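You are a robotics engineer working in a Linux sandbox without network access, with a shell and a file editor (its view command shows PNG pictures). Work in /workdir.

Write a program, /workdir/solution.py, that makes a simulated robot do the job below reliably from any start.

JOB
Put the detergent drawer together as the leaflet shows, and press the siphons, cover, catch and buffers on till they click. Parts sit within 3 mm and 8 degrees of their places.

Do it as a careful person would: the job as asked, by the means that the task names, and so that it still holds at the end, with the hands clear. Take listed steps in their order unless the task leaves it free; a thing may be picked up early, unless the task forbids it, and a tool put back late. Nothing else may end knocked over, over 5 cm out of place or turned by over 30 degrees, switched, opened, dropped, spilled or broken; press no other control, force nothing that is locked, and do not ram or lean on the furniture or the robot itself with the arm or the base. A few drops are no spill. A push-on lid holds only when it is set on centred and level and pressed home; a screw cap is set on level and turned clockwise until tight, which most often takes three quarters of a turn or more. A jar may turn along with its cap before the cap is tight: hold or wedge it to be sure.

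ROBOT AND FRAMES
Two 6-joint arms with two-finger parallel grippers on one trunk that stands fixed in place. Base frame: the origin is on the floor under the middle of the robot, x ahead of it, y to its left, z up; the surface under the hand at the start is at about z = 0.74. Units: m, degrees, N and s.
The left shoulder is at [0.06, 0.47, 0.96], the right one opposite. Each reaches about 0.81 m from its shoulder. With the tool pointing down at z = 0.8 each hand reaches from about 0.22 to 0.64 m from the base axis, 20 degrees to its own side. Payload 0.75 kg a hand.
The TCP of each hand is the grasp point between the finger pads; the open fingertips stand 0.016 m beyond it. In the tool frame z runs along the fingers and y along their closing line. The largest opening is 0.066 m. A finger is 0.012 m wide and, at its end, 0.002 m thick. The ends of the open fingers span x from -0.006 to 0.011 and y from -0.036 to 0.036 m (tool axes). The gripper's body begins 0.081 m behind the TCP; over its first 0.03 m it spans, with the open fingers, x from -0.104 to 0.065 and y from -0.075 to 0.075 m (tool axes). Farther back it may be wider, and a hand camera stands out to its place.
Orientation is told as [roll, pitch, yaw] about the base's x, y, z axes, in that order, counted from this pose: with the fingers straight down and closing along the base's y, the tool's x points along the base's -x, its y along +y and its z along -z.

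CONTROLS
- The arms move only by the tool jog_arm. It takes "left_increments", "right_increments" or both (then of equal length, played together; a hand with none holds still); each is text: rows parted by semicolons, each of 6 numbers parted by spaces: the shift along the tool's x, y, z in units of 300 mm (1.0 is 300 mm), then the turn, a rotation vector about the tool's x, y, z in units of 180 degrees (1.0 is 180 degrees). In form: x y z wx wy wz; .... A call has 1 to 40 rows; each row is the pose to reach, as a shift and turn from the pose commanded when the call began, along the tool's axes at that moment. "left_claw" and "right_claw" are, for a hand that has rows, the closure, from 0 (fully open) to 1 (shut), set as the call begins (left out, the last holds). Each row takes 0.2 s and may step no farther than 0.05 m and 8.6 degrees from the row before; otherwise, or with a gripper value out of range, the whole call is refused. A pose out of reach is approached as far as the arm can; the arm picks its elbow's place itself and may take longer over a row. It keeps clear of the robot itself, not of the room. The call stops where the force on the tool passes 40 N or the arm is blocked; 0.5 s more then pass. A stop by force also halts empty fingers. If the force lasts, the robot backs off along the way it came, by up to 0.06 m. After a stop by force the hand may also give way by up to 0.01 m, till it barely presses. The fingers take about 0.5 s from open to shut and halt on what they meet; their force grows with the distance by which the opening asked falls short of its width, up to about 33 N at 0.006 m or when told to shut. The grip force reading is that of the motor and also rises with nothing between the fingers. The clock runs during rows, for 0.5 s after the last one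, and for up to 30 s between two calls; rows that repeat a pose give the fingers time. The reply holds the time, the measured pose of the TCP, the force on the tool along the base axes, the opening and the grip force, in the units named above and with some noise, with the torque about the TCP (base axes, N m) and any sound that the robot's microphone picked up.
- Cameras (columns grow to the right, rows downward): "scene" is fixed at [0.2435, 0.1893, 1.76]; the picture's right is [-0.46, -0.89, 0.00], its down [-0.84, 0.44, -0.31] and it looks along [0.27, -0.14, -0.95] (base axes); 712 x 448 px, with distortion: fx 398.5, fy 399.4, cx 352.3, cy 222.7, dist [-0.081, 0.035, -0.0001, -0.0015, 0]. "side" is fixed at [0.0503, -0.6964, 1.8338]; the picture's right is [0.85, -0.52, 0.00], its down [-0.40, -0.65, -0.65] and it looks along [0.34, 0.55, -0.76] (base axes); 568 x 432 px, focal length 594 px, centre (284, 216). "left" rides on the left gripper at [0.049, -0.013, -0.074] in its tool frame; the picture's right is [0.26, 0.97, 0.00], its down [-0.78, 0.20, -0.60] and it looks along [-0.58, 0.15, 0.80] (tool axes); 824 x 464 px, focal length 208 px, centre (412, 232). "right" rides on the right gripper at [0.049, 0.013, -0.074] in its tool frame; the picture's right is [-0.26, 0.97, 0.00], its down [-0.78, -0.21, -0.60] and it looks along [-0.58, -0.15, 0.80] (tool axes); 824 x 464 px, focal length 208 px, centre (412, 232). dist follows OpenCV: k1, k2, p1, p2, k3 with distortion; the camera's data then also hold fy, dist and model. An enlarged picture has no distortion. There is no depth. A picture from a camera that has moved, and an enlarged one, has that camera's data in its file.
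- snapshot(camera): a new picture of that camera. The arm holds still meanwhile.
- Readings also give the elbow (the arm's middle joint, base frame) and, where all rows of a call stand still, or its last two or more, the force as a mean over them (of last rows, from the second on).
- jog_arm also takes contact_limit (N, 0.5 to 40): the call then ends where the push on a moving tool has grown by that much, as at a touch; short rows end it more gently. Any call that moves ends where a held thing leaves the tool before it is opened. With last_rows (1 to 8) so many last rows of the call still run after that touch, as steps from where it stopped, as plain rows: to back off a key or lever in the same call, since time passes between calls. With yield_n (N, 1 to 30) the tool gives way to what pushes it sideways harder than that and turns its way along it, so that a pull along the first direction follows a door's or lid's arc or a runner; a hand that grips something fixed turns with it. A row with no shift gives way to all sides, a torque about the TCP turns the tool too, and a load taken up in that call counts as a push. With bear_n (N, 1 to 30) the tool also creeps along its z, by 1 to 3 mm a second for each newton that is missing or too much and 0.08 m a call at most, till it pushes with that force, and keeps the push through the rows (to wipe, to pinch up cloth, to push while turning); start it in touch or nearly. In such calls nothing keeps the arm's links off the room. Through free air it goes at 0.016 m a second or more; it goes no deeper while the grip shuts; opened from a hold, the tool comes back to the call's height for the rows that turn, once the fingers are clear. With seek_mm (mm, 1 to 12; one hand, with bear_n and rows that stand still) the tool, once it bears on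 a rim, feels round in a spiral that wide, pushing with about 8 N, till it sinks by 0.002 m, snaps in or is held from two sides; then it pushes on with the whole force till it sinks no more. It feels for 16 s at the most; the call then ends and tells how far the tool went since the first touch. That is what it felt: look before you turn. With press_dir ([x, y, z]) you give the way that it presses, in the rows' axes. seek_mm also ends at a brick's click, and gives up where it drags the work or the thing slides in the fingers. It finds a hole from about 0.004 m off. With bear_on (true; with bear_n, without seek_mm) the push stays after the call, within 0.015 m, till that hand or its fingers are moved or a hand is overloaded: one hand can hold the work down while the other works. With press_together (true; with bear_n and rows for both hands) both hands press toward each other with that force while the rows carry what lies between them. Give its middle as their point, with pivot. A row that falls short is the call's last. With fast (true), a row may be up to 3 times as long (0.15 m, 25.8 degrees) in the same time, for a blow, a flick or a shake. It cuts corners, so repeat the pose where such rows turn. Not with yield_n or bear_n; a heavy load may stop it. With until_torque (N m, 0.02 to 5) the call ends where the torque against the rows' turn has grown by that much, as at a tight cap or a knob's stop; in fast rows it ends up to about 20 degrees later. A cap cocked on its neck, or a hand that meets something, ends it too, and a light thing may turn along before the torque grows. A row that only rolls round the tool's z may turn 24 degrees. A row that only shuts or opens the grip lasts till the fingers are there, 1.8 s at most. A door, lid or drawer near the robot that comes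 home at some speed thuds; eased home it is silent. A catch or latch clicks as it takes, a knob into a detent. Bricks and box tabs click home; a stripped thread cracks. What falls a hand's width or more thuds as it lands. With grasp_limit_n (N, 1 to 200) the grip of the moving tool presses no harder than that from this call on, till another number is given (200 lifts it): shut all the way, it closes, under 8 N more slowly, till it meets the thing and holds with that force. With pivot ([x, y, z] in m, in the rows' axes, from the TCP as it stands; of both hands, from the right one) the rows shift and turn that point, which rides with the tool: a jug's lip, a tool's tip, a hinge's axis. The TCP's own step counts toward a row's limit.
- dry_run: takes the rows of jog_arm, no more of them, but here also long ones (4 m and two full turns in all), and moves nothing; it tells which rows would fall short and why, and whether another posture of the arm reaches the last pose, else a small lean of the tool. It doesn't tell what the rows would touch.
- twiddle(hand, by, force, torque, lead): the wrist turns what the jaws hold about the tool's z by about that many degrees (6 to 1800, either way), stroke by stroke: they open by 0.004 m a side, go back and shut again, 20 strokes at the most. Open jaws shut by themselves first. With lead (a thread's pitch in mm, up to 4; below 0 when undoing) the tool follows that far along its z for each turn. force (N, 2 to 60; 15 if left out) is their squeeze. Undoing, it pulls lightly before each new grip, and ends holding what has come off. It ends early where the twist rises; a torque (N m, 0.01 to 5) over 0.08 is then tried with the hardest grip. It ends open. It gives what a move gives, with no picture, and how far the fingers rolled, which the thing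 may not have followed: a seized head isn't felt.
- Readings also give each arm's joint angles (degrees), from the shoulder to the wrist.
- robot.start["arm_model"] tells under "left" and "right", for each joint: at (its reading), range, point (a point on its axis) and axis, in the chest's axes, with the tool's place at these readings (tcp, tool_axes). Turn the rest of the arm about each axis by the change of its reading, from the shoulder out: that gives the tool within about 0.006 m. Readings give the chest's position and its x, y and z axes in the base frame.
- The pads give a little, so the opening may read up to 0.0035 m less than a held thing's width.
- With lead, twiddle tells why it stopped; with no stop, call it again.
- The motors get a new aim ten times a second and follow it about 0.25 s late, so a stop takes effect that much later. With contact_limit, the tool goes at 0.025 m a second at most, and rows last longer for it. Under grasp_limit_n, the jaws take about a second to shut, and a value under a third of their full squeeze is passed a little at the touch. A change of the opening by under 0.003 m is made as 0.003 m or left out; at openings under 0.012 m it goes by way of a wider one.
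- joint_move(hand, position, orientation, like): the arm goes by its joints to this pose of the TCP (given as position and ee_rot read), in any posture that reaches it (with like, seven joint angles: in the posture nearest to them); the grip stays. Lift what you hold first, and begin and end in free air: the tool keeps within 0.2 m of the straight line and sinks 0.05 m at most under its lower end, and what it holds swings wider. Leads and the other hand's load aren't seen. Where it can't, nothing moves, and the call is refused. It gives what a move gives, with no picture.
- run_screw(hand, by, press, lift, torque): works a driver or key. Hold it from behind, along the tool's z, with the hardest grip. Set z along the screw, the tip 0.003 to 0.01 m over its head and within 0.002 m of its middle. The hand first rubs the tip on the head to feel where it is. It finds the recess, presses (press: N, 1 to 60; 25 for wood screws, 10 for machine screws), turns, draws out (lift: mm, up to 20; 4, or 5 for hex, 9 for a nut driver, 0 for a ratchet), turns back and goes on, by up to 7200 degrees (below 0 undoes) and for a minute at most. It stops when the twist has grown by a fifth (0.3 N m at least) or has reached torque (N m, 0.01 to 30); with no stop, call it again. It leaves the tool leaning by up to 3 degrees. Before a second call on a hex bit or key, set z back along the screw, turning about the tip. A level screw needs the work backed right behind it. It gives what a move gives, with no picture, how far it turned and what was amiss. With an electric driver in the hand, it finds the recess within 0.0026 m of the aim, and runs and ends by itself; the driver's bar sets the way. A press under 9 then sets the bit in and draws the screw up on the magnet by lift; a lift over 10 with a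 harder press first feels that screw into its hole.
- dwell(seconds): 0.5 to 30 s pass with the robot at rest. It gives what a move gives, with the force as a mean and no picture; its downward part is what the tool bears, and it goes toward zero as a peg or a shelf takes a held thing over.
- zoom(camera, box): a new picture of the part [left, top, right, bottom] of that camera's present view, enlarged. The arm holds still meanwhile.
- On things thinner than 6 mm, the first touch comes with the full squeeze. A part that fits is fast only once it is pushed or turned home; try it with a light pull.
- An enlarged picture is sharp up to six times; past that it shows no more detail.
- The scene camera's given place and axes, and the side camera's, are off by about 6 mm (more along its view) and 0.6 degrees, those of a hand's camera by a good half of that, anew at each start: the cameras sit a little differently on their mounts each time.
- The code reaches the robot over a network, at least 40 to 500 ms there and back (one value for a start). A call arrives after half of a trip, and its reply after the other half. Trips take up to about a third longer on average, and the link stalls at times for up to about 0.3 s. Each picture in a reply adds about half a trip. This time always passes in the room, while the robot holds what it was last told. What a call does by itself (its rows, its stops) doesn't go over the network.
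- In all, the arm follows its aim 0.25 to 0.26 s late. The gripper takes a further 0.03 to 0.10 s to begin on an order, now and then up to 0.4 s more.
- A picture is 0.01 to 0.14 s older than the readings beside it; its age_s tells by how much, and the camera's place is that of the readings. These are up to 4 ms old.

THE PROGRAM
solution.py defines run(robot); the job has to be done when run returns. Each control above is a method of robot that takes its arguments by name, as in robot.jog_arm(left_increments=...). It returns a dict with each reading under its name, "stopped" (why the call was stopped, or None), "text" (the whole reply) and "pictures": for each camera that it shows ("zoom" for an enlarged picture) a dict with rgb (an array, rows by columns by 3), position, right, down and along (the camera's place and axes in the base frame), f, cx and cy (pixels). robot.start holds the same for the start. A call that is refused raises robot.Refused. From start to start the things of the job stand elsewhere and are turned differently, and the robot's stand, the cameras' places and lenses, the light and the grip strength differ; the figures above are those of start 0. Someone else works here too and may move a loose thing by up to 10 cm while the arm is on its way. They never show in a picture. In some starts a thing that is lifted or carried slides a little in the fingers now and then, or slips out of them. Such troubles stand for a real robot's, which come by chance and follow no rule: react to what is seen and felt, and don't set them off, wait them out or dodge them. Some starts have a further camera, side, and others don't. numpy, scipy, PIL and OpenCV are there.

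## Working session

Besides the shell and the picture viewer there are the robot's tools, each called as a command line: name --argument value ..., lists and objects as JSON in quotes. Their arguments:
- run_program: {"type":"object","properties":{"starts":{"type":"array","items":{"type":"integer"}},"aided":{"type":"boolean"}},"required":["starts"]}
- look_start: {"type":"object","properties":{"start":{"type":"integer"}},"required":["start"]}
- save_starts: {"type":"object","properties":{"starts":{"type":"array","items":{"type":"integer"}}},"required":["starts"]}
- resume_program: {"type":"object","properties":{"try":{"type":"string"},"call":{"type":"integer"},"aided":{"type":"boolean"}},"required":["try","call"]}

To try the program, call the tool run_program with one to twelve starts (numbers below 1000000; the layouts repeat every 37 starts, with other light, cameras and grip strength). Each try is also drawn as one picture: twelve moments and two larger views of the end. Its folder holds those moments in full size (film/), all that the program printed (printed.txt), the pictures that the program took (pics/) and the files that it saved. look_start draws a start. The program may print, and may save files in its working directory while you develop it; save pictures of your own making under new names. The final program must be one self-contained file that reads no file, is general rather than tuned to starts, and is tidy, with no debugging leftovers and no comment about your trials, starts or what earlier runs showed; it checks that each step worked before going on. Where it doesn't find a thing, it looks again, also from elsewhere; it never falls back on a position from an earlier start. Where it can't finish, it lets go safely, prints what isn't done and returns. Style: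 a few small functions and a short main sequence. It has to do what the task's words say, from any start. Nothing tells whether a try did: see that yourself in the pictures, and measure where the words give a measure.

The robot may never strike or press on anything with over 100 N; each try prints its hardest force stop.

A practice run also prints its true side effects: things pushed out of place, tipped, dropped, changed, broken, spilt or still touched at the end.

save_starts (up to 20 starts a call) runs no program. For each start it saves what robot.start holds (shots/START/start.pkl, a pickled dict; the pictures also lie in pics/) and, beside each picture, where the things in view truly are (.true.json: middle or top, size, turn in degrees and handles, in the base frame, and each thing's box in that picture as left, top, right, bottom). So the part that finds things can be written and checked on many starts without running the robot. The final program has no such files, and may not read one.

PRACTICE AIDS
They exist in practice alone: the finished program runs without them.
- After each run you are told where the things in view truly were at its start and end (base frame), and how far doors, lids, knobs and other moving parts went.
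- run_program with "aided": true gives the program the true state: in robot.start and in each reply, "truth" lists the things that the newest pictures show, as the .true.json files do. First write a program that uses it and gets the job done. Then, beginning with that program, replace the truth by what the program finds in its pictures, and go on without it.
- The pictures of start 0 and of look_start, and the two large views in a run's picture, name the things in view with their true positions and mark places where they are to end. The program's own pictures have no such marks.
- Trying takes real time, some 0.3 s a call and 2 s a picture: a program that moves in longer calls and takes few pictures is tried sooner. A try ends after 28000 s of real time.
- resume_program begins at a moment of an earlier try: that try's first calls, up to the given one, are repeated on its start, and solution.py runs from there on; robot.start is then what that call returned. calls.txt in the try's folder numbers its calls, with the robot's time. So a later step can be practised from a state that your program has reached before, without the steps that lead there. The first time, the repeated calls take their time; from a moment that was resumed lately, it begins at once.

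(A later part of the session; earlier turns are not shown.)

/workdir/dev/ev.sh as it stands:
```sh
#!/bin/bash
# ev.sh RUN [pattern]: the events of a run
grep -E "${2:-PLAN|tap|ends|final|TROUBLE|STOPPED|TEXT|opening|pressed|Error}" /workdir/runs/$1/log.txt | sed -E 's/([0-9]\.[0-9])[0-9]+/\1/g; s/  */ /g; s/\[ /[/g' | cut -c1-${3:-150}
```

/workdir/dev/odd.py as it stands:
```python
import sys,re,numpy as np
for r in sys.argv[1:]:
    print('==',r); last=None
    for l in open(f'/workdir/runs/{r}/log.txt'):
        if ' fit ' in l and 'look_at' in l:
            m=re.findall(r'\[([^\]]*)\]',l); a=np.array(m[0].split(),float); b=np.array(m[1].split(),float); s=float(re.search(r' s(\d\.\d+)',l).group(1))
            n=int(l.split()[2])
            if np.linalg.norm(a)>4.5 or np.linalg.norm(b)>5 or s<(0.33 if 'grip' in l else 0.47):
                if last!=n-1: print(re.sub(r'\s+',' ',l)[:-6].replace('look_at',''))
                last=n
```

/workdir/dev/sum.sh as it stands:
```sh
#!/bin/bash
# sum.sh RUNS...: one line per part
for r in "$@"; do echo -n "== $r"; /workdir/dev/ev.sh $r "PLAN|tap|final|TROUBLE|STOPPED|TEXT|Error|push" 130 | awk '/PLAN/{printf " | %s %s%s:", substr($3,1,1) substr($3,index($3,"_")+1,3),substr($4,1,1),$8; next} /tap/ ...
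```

```bash
cd /workdir; dev/sum.sh 031_start{11,12,13,14,15,16,17,18}; python3 dev/odd.py 031_start{11,12,13,14,15,16,17,18}; grep -h "rel " runs/031_start*/log.txt | python3 -c "
import sys,re,numpy as np
A=np.array([re.findall(r'\[([^\]]*)\]',l)[0].split() for l in sys.stdin],float); print(len(A),A.std(0).round(2),abs(A).max(0))"
```

```text
== 031_start11 | fdiv l0:t -0.1/0.0 | ndiv l0:t -0.3/0.0 | ggat r-12: << 465 STOPPED stopped in row 24 (right hand): the held thing left the tool; the commanded pose is now the measured one>> << 465 TEXT ['stopped in row 24 (right hand): the held thing left the tool; the commanded pose is now the measured one']>> << 465 TROUBLE the right arm stopped: stopped in row 24 (right hand): the held thing left the tool; the commanded pose is now the me>> | ggat r0: << 497 TROUBLE the green gate is not where it was >> | ggat r0: << 533 TROUBLE the green gate is not where it was >> | ggat r0: << 567 TROUBLE the green gate is not where it was >> << 599 TROUBLE the green gate is not to be seen >>
== 031_start12 | fdiv l0:tt 0.0/0.0 | ndiv l0:t -0.2/0.3 | ggat r-20:t -1.6/-1.3 | ybaf r-32:t -1.1/-0.6 | psip r-32:t 11.5/11.6 @6 | bsip r0:t 13.2/13.3 @10 | ccov r0:tt @10 -0.1/1.1 | ssie r-28:t 0.7/1.4 | fbuf r0:t @18 0.1/0.8 | nbuf r0:ttttt @6 -0.2/0.4 | ccat r0:t @18 -0.7/-0.1 | ffro l-4:t 1.1/2.2
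== 031_start13 | fdiv l0:tt 0.0/0.1 | ndiv l0:t -0.4/-0.2 | ggat r-16:t -0.9/-0.7 | ybaf r-28:t -1.2/-1.1 | psip r-32:t 10.5/10.6 @10 | bsip r0:t 10.1/10.3 @14 | ccov r0:t @10 0.1/0.7 | ssie r-16:t 0.7/1.2 | fbuf r0:t @10 -0.3/0.4 | nbuf r0:tt @10 -0.0/0.6 | ccat r0:t @14 -0.5/-0.2 | ffro l0:t -2.9/1.1
== 031_start14 | fdiv l-8:t -0.4/0.5 | fdiv r0:t -0.2/0.0 << 449 TROUBLE the near divider cannot be reached >> | ndiv l-8:t -0.4/0.6 | ggat r-20:t -1.2/-1.1 | ybaf r-36:t -1.3/-1.1 | psip r0:t 11.6/11.9 @10 | bsip r0:t 12.3/12.6 @18 | ccov r0:t @14 -0.2/0.9 | ssie r-16:t 0.7/1.3 | fbuf r0:t @22 -0.4/0.3 | nbuf r0:t @14 0.5/1.0 | ccat r0:t @18 -0.3/-0.2 | ffro l-16:t 0.0/0.3
== 031_start15 | fdiv l-4:t -0.1/0.2 | ndiv l0:t -0.4/0.0 | ggat r-16:t -0.8/-0.7 | ybaf r-28:t -1.2/-0.8 | psip r32:t 10.7/11.6 @10 | bsip r0:t 10.8/11.1 @14 | ccov r0:t @14 0.2/0.9 | ssie r-24:t 1.0/2.0 | fbuf r0:t @14 -0.0/0.6 | nbuf r0:ttt @6 0.6/1.4 | ccat r0:t @14 -0.2/-0.1 | ffro l-4:t -0.0/1.6
== 031_start16 | fdiv l0:t -0.1/0.0 | ndiv l0:t -0.1/-0.0 | ggat r-20:t -0.2/0.0 | ybaf r-32:t -1.4/-1.0 | psip r-20:t 11.3/11.5 @14 | bsip r0:t 12.5/12.7 @10 | ccov r0:t @10 -0.6/1.2 | ssie r-4:t 0.9/1.6 | fbuf r0:t @10 0.5/1.1 | nbuf r0:tt @18 0.0/0.7 | ccat r0:t @14 -0.9/-0.0 | ffro l0:ttt -0.4/1.6
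== 031_start17 | fdiv l0:tt -0.0/0.0 | ndiv l0:tt -0.1/-0.0 | ggat r-20:t -1.0/-0.8 | ybaf r-36:t -1.3/-1.2 | psip r-28:t 12.9/13.1 @14 | bsip r0:t 13.8/14.0 @22 | ccov r0:t @6 -0.5/0.8 | ssie r-28:t 0.2/1.5 | fbuf r0:t @14 -2.3/-2.1 | nbuf r0:t @22 -0.4/0.3 | ccat r0:t @14 -1.4/0.5 | ffro l0:t 1.0/1.7
== 031_start18 | fdiv l0:tt -0.0/0.0 | ndiv l0:t -0.2/-0.2 | ggat r-24:t -1.7/-1.7 | ybaf r-36:t -1.2/-0.9 | psip r-20:t 9.1/9.3 @6 | bsip r0:t 11.0/11.1 @14 | ccov r0:t @18 -0.3/1.0 | ssie r0:t 0.6/1.2 | fbuf r0:t @14 -0.4/0.1 | nbuf r0:t @14 -1.0/-0.3 | ccat r0:t @14 -1.7/0.1 | ffro l0: << 935 TROUBLE the front is not where it was >> | ffro l0:t -4.1/1.7
== 031_start11
 497 fit 170  green gate s0.14 n12 [1.3 1.8 0.7] [ 0.2 -0.1 -0.1]
 533 fit 191  green gate s0.19 n14 [0.6 1.7 0.2] [-0.3 -0. -0.8]
 567 fit 212  green gate s0.19 n18 [2.8 1.9 1.3] [ 0.1 0.1 -2.7]
== 031_start12
 164 fit 55 _grip near buffer s0.30 n41 [-1.3 0.4 3.7] [ 4.9 -8.2 -0.4]
 823 fit 270 _grip far buffer s0.34 n40 [-1. 0.1 2.1] [8.8 1.3 1. ]
== 031_start13
 169 fit 55 _grip far buffer s0.38 n56 [-1.2 0.6 4.6] [ 5.4 -8.2 -0. ]
 814 fit 263 _grip far buffer s0.35 n43 [-0.9 -0.9 2.9] [ 9.4 -0.1 0.4]
 880 fit 280 _grip near buffer s0.33 n49 [-1.1 -0.7 4.2] [ 9.5 0.3 -0.7]
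== 031_start14
== 031_start15
 469 fit 167  drawer s0.75 n176 [ 4.2 3.1 -0.2] [ 0.1 -0.1 0.8]
 519 fit 186 _grip pink siphon s0.32 n42 [ 2. 1.1 -1. ] [ 1.4 -2.9 -0.3]
 676 fit 234 _grip sieve s0.47 n176 [-5.1 -0.6 -0.5] [-0.7 5.4 -0.8]
 889 fit 305  front s0.75 n303 [-2.6 -0.2 4.3] [0.4 0.3 0.1]
 910 fit 311 _grip front s0.65 n235 [ 4.1 -0. -2. ] [0.5 0.1 0.1]
== 031_start16
 191 fit 55 _grip near buffer s0.34 n46 [-1.5 0.8 4.7] [ 3. -8.9 -0.2]
 832 fit 239 _grip sieve s0.49 n190 [-7.5 -0.2 -0.6] [-0.5 8.5 -0.1]
== 031_start17
 164 fit 55 _grip far buffer s0.34 n47 [-1.4 0.8 4.9] [ 5.8 -7.8 0.7]
 997 fit 325 _grip front s0.69 n242 [-1.6 -1.9 3.8] [-1. 0.7 0.3]
== 031_start18
 163 fit 55 _grip far buffer s0.33 n46 [-1.4 0.3 4.2] [ 2.5 -9.5 -0.3]
 221 fit 60  divider holder s0.46 n51 [0.6 0.8 0.4] [ 0.1 -0. 0.1]
 559 fit 190 _grip pink siphon s0.31 n39 [ 0.7 -0. -0.5] [-1.1 1. 0.1]
 613 fit 205  blue siphon s0.45 n23 [ 0.1 -0.2 -0. ] [-0. -0.1 0. ]
 643 fit 221 _grip blue siphon s0.30 n48 [-0. 0.2 -0.2] [ 0.1 0.2 -0. ]
 721 fit 246 _grip sieve s0.46 n188 [-6.4 0.3 -0.1] [0.4 7.5 0.1]
 769 fit 266 _grip far buffer s0.32 n34 [-0.1 -0.2 0.8] [ 0.7 0.2 -0. ]
 935 fit 313  front s0.01 n3 [-3. 7.1 0.6] [-0. 0. -6.2]
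 973 fit 327 _grip front s0.65 n196 [-0.1 -0.3 5.3] [1.2 0.4 0.3]
87 [0.68 0.85 4.41 1.04 0.77 0.51] [ 2.63  2.61 13.97  3.08  4.78  1.82]
```

View /workdir/runs/031_start11/film.png

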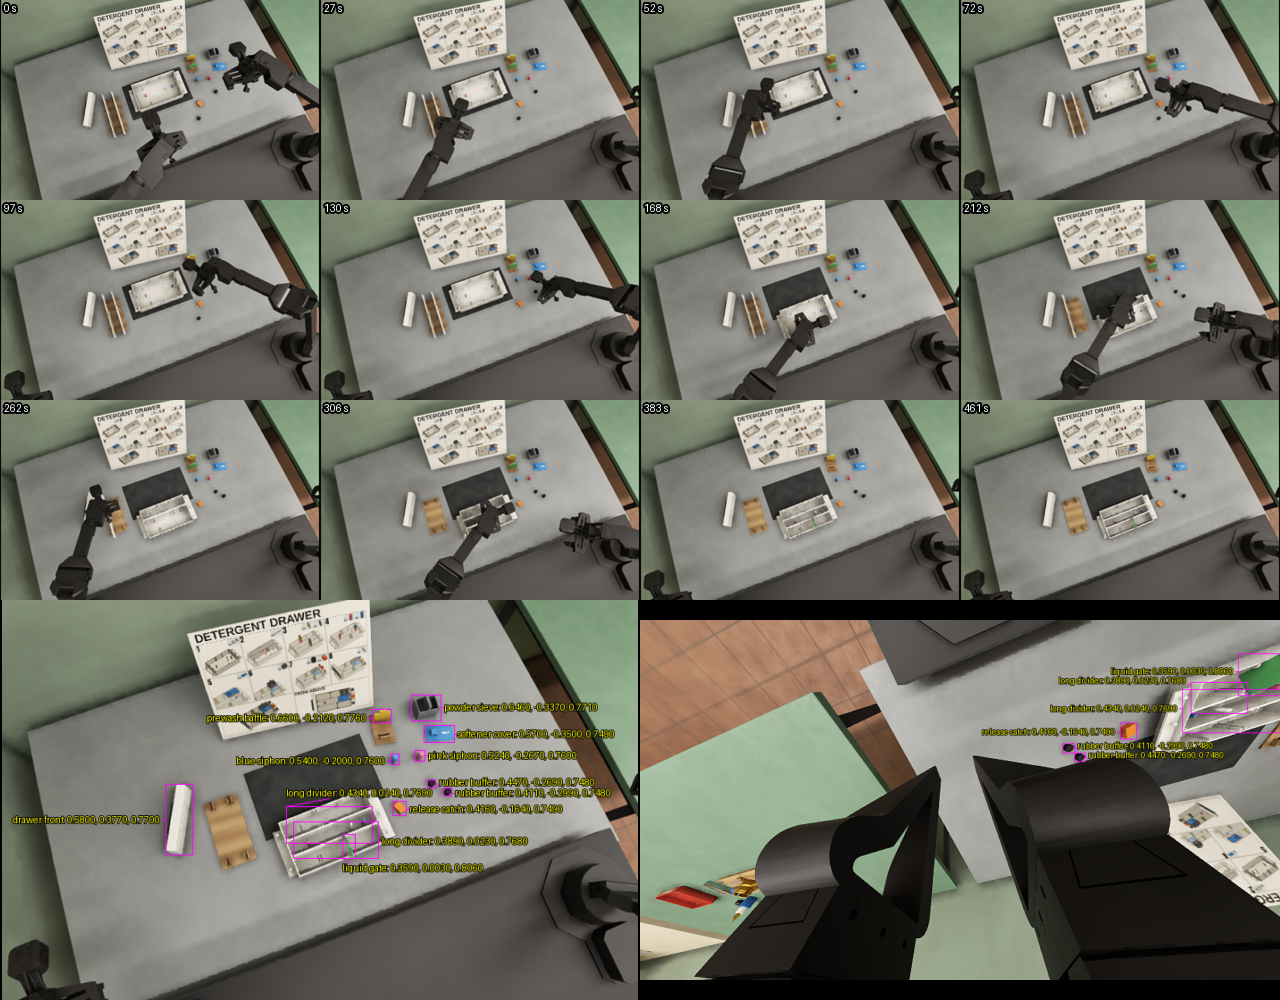

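```bash
cd /workdir && wc -l src/* && ls runs dev && df -h . | tail -1
```

```text
   70 src/00_head.py
   55 src/10_shapes.py
  190 src/20_vision.py
  136 src/30_things.py
  208 src/40_survey.py
  210 src/50_arm.py
  145 src/60_plan.py
   78 src/70_calibrate.py
   68 src/75_looking.py
  270 src/80_skills.py
   57 src/90_main.py
 1487 total
dev:
all.py
base0.py
build.sh
chk.py
dimfit.py
dims0.py
e1.py
e2.py
e3.py
e4.py
ev.sh
hooks.py
i1.py
i2.py
i3.py
i4.py
i5.py
i6.py
i7.py
i8.py
id1.py
id2.py
id3.py
id4.py
id5.py
kin0.py
lg.sh
m1.py
m2.py
m3.py
mont.py
odd.py
p1.py
plot.py
s1.py
s2.py
s3.py
s4.py
sum.sh
sv.py
t1.py
t10.py
t11.py
t12.py
t2.py
t3.py
t4.py
t5.py
t6.py
t7.py
t8.py
t9.py
tri.py
vt.py

runs:
002_start0
004_start5
005_start14
005_start5
006_start1
006_start14
006_start5
007_start0
007_start1
008_start1
009_start1
010_start1
011_start1
012_start1
013_start1
014_start0
015_start0
016_start0
016_start1
016_start10
016_start11
016_start2
016_start3
016_start4
016_start5
016_start6
016_start7
016_start8
016_start9
017_start1
017_start4
018_start3
018_start4
019_start3
019_start4
020_start3
021_start3
022_start3
022_start4
023_start3
024_start0
024_start1
024_start3
024_start4
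025_start3
025_start4
026_start4
027_start4
028_start4
029_start1
029_start3
030_start10
030_start5
030_start6
030_start7
030_start8
030_start9
031_start11
031_start12
031_start13
031_start14
031_start15
031_start16
031_start17
031_start18
/dev/vda        252G  5.1G   77G   7% /
```

```bash
cd /workdir && cat src/00_head* src/10_shapes* src/20_vision*
```

```text
"""Assemble the detergent drawer with two arms.

Known shapes are fitted to the edges in the pictures. The scene camera finds the parts; the hand
cameras calibrate the arms on the drawer, and measure each part in the fingers and over its seat.
Lengths are metres unless a name or a comment says mm; poses are 4 x 4 matrices.
"""
import collections
import itertools

import cv2
import numpy as np
from scipy.ndimage import gaussian_filter1d, maximum_filter, maximum_filter1d
from scipy.optimize import least_squares
from scipy.spatial import ConvexHull, cKDTree
from scipy.spatial.transform import Rotation

MM = 0.001
DEG = np.pi / 180
X, Y, Z = np.eye(3)


class Trouble(Exception):
    """A step that did not work."""


# ---------------------------------------------------------------- poses

def rot(vector):
    return Rotation.from_rotvec(vector).as_matrix()


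def rotvec(matrix):
    return Rotation.from_matrix(matrix).as_rotvec()


def pose(position=(0, 0, 0), rotation=np.eye(3)):
    T = np.eye(4)
    T[:3, :3], T[:3, 3] = rotation, position
    return T


def inv(T):
    return pose(-T[:3, :3].T @ T[:3, 3], T[:3, :3].T)


def apply(T, points):
    return np.asarray(points) @ T[:3, :3].T + T[:3, 3]


def unit(v):
    return v / np.maximum(np.linalg.norm(v, axis=-1, keepdims=True), 1e-12)


def nudged(T, step):
    """T shifted by step[:3] and turned about its own origin by step[3:], in the outer axes."""
    return pose(T[:3, 3] + step[:3], rot(step[3:]) @ T[:3, :3])


def shifted(T, shift):
    return pose(T[:3, 3] + shift, T[:3, :3])


def gap(A, B):
    """The step that nudges B onto A."""
    return np.r_[A[:3, 3] - B[:3, 3], rotvec(A[:3, :3] @ B[:3, :3].T)]


def yaw_of(T):
    return np.arctan2(T[1, 0], T[0, 0])


# ---------------------------------------------------------------- shapes

class Solid:
    """A convex solid, from its corner points in mm."""

    def __init__(self, corners, colour, sharp=True):
        self.corners = np.asarray(corners, float) * MM
        self.colour, self.sharp = np.array(colour, float), sharp
        hull = ConvexHull(self.corners)
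        self.planes = hull.equations[np.unique(hull.equations.round(6), axis=0, return_index=True)[1]]
        face, corner = np.nonzero(hull.neighbors > np.arange(len(hull.neighbors))[:, None])
        sides = np.stack([hull.equations[face, :3], hull.equations[hull.neighbors[face, corner], :3]], 1)
        ends = np.stack([hull.simplices[face, (corner + 1) % 3], hull.simplices[face, (corner + 2) % 3]], 1)
        bent = (sides[:, 0] * sides[:, 1]).sum(1) < 1 - 1e-6
        self.ends, self.sides = ends[bent], sides[bent]
        self.centre = (self.corners.min(0) + self.corners.max(0)) / 2
        self.radius = np.linalg.norm(self.corners - self.centre, axis=1).max()

    def outline(self, eye):
        """Corner numbers of the silhouette edges and the sharp edges seen from the eye."""
        facing = np.einsum('nk,nsk->ns', eye - self.corners[self.ends[:, 0]], self.sides) > 0
        crease = self.sharp & ((self.sides[:, 0] * self.sides[:, 1]).sum(1) < 0.6)
        return self.ends[(facing[:, 0] != facing[:, 1]) | (facing.all(1) & crease)]

    def hit(self, eye, rays):
        """Numbers of the rays that meet the solid, how far along, and the normals there."""
        to_centre = self.centre - eye
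        near = np.nonzero(to_centre @ to_centre - (rays @ to_centre) ** 2 < self.radius ** 2)[0]
        slope = rays[near] @ self.planes[:, :3].T + 1e-12
        reach = -(self.planes[:, :3] @ eye + self.planes[:, 3]) / slope
        enter = np.where(slope < 0, reach, -np.inf)
        first = enter.max(1)
        met = (first > 0) & (first < np.where(slope > 0, reach, np.inf).min(1))
        return near[met], first[met], self.planes[enter[met].argmax(1), :3]

    def distance(self, points):
        """A lower bound of the points' distances from the solid; negative inside it."""
        return (points @ self.planes[:, :3].T + self.planes[:, 3]).max(1)


def box(xs, ys, zs, colour, fillet=0):
    corners = np.array(list(itertools.product(xs, ys, zs)), float)
    if not fillet:
        return Solid(corners, colour)
    outward = np.sign(corners - corners.mean(0))
    octant = unit(np.array([v for v in itertools.product(range(4), repeat=3) if sum(v) == 3], float))
    return Solid((corners[:, None] + fillet * outward[:, None] * (octant - 1)).reshape(-1, 3), colour, False)


def lathe(x, y, profile, colour, sharp=True):
    """An upright round solid, from (radius, height) pairs."""
    turns = np.arange(32) * np.pi / 16
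    return Solid([(x + r * np.cos(a), y + r * np.sin(a), z) for r, z in profile for a in turns], colour, sharp)


# ---------------------------------------------------------------- fitting shapes to pictures

class View:
    """A picture without distortion, and the pose of its camera (x right, y down, z along)."""

    def __init__(self, picture, eye=None):
        self.f, self.centre = picture['f'], np.array([picture['cx'], picture['cy']]) - 0.5
        left, _, right = np.linalg.svd(np.c_[picture['right'], picture['down'], picture['along']])
        self.pose = pose(picture['position'], left @ right) if eye is None else eye
        self.rgb = np.ascontiguousarray(picture['rgb'], np.float32)
        self.size = np.array(self.rgb.shape[1::-1])
        self.smooth = cv2.GaussianBlur(self.rgb, (0, 0), 0.7)

    def project(self, points):
        local = apply(inv(self.pose), points)
        return self.centre + self.f * local[..., :2] / np.maximum(local[..., 2:], 1e-3)

    def rays(self, pixels):
        flat = (np.asarray(pixels, float) - self.centre) / self.f
        return unit(flat @ self.pose[:3, :2].T + self.pose[:3, 2])

    def on_level(self, pixels, height):
        rays = self.rays(pixels)
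        return self.pose[:3, 3] + rays * (height - self.pose[2, 3]) / rays[..., 2:]

    def inside(self, pixels, border=0):
        return ((pixels >= border) & (pixels <= self.size - 1 - border)).all(-1)

    def colours(self, pixels):
        grid = pixels.astype(np.float32)
        return cv2.remap(self.smooth, grid[..., 0], grid[..., 1], cv2.INTER_CUBIC, borderMode=cv2.BORDER_REPLICATE)


def cast(things, eye, rays):
    """Depth, plain colour and normal of what the rays meet first among the (solids, pose) pairs."""
    depth = np.full(len(rays), 9.0)
    colour, normal = np.tile(np.array(GREY, float), (len(rays), 1)), np.tile(Z, (len(rays), 1))
    for solids, T in things:
        local_eye, local_rays = apply(inv(T), eye), rays @ T[:3, :3]
        for solid in solids:
            which, reach, normals = solid.hit(local_eye, local_rays)
            nearer = reach < depth[which]
            which = which[nearer]
            depth[which], colour[which], normal[which] = reach[nearer], solid.colour, normals[nearer] @ T[:3, :3].T
    return depth, colour, normal


def edge_points(view, solids, T, spacing):
    """Points along the edges that face the camera, their directions, and each one's share of a pixel spacing."""
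    eye = apply(inv(T), view.pose[:3, 3])
    ends = np.concatenate([solid.corners[solid.outline(eye)] for solid in solids])
    lengths = np.linalg.norm(ends[:, 1] - ends[:, 0], axis=1)
    counts = np.ceil(lengths / (0.25 * MM)).astype(int)
    edge = np.repeat(np.arange(len(ends)), counts)
    along = (np.arange(len(edge)) - np.repeat(np.cumsum(counts) - counts, counts) + 0.5) / counts[edge]
    steps = ((ends[:, 1] - ends[:, 0]) / counts[:, None])[edge]
    points = ends[edge, 0] + steps * (along * counts[edge])[:, None]
    pixels = view.project(apply(T, points))
    runs = view.project(apply(T, points + steps)) - pixels
    seen = view.inside(pixels, 3) & (apply(inv(view.pose) @ T, points)[:, 2] > 0.01)
    walked = np.cumsum(np.linalg.norm(runs, axis=1) * seen) // spacing
    pick = np.nonzero(np.diff(walked, prepend=0))[0]
    return points[pick], pixels[pick], unit(runs[pick])


class Edges:
    """The visible edges of a shape in a view, with how well the picture matches across each of them."""

    def __init__(self, view, solids, T, others, veil, reach, spacing):
        self.view, self.reach = view, reach
        local, pixels, runs = edge_points(view, solids, T, spacing)
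        across = runs[:, ::-1] * [1, -1]
        eye = view.pose[:3, 3]
        rays = view.rays(np.concatenate([pixels + 0.8 * across, pixels - 0.8 * across]))
        depth, colour, normal = (np.stack(np.split(a, 2)) for a in cast([(solids, T)] + others, eye, rays))
        distance = np.linalg.norm(apply(T, local) - eye, axis=1)
        shade = colour * (0.8 + 0.2 * normal[..., 2:])
        contrast = shade[0] - shade[1]
        step = np.abs(depth[0] - depth[1]) > 0.002 + 12 * distance / view.f
        differ = step | (np.abs(colour[0] - colour[1]).sum(1) > 0) | ((normal[0] * normal[1]).sum(1) < 0.8)
        keep = differ & (depth.max(0) > distance - 0.0005 - 2 * distance / view.f)
        keep &= cast(veil, eye, view.rays(pixels))[0] > distance
        self.local, self.pixels, self.across, self.runs = local[keep], pixels[keep], across[keep], runs[keep]
        self.contrast = contrast[keep]
        self.count = keep.sum()
        if self.count:
            self.measure()

    def measure(self):
        offsets = np.arange(-2 * self.reach - 1, 2 * self.reach + 2) / 2
        line = self.pixels[:, None] + offsets[:, None] * self.across[:, None]
        profile = sum(self.view.colours(line + k * self.runs[:, None]) for k in (-1.5, 0, 1.5)) / 3
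        slope = profile[:, 2:] - profile[:, :-2]
        slope /= np.sqrt(profile[:, 1:-1].mean(2, keepdims=True) / 128 + 0.1)
        size = np.linalg.norm(self.contrast, axis=1)
        hue = self.contrast - self.contrast.mean(1, keepdims=True)
        hue *= np.linalg.norm(hue, axis=1, keepdims=True) > 45
        signed = np.maximum(np.einsum('nsk,cnk->cns', slope, unit(np.array([self.contrast, hue]))).max(0), 0)
        unsigned = np.abs(slope.sum(2)) / 3 ** 0.5
        self.plain = size > 120
        self.strength = np.where((size > 40)[:, None], np.maximum(signed, 0.25 * unsigned * ~self.plain[:, None]),
                                 0.6 * unsigned)
        peak = (self.strength >= maximum_filter1d(self.strength, 5, axis=1)) & self.view.inside(line[:, 1:-1], 1)
        peak[:, [0, -1]] = False
        half = np.clip(0.12 * size, 7, 20)[:, None]
        self.merit = peak * self.strength ** 2 / (self.strength ** 2 + half ** 2)
        before, after = np.roll(self.strength, 1, 1), np.roll(self.strength, -1, 1)
        self.places = offsets[1:-1] + 0.25 * (before - after) / np.minimum(before - 2 * self.strength + after, -1e-6)

    def moves(self, T):
        """How far each edge point moves across its edge, in pixels, per nudge of the shape."""
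        arms = self.local @ T[:3, :3].T
        local = apply(inv(self.view.pose), arms + T[:3, 3])
        lean = -(self.across * local[:, :2]).sum(1) / local[:, 2]
        pull = self.view.f / local[:, 2:] * np.c_[self.across, lean] @ self.view.pose[:3, :3].T
        return np.c_[pull, np.cross(arms, pull)]

    def offsets(self, T):
        return ((self.view.project(apply(T, self.local)) - self.pixels) * self.across).sum(1)

    def matches(self, T, width):
        """For each edge point, the way to its likeliest edge in the picture and the trust in that edge."""
        ways = self.places - self.offsets(T)[:, None]
        trust = self.merit * np.exp(-0.5 * np.minimum((ways / width) ** 2, 50))
        best = np.arange(self.count), trust.argmax(1)
        return ways[best], trust[best]


def search(edges, T, spread, rng):
    """The best nudge within the spread (6 x n), by sampling ever more narrowly."""
    moves = np.concatenate([e.moves(T) for e in edges]) @ spread
    merit = np.concatenate([e.merit for e in edges])
    rows = np.arange(len(merit))
    middle = merit.shape[1] // 2
    draws = rng.normal(size=(1500, spread.shape[1]))
    draws[0] = 0
    blur = np.median(np.linalg.norm(moves, axis=1)) / 2.5
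    metric = moves.T @ moves / len(moves)
    while True:
        blur = max(blur, 0.8)
        table = np.minimum(gaussian_filter1d(merit, 2 * blur, axis=1, mode='constant') * 5 * blur, 1)
        table[:, [0, -1]] = table.mean()
        slots = np.clip(np.rint(2 * draws @ moves.T).astype(int) + middle, 0, 2 * middle)
        score = table[rows, slots].mean(1) - 0.004 * (draws ** 2).sum(1)
        best = draws[np.argsort(-score)[:30]]
        if blur == 0.8:
            return spread @ best[0]
        jitter = np.linalg.cholesky(np.linalg.inv(metric * len(metric) / blur ** 2 + 6 * np.eye(len(metric))))
        draws = np.r_[best, np.repeat(best, 20, 0) + rng.normal(size=(600, len(metric))) @ jitter.T]
        blur *= 0.75


class Fit:
    """The pose at which a shape matches the views, starting from a guess with a spread (6 x n).

    others are (solids, pose) pairs that hide the shape or lie behind it; veil are those that only hide it.
    score is the share of the clear edges that were found; information is that of the pictures alone.
    """

    def __init__(self, views, solids, guess, spread, others=(), veil=(), spacing=5, wide=True):
        self.pose, self.score, self.count, self.information = guess, 0, 0, np.zeros((6, 6))
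        self.views, self.solids, self.others, self.veil = views, solids, list(others), list(veil)
        rng = np.random.default_rng(0)
        for narrowing in (1, 0.35)[:2 * wide]:
            edges = self.edges(2 * spacing, 4)
            if edges:
                sizes = np.concatenate([np.linalg.norm(e.moves(self.pose) @ spread, axis=1) for e in edges])
                edges = self.edges(2 * spacing, int(np.clip(3 * narrowing * np.quantile(sizes, 0.8), 5, 70)))
                self.pose = nudged(self.pose, search(edges, self.pose, spread * narrowing, rng))
        for widths in ((2.5, 2, 1.5, 1.5), (1.5, 1, 1, 1)):
            self.last = self.edges(spacing, 6)
            for width in widths if self.last else ():
                self.refine(guess, spread, width)

    def edges(self, spacing, reach):
        found = [Edges(v, self.solids, self.pose, self.others, self.veil, reach, spacing) for v in self.views]
        return [e for e in found if e.count > 3]

    def refine(self, guess, spread, width):
        moves = np.concatenate([e.moves(self.pose) for e in self.last])
        ways, trust = map(np.concatenate, zip(*[e.matches(self.pose, width) for e in self.last]))
        weight = np.where(np.concatenate([e.plain for e in self.last]), 1, 0.4)
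        self.score, self.count = trust @ weight / weight.sum(), trust @ weight
        weight = weight * trust / (1 + self.count / 40) / 0.5 ** 2
        self.information = moves.T @ (moves * weight[:, None])
        pull = moves.T @ (weight * ways) + self.information @ gap(self.pose, guess)
        amounts = np.linalg.solve(spread.T @ self.information @ spread + np.eye(spread.shape[1]), spread.T @ pull)
        self.pose = nudged(guess, spread @ amounts)
```

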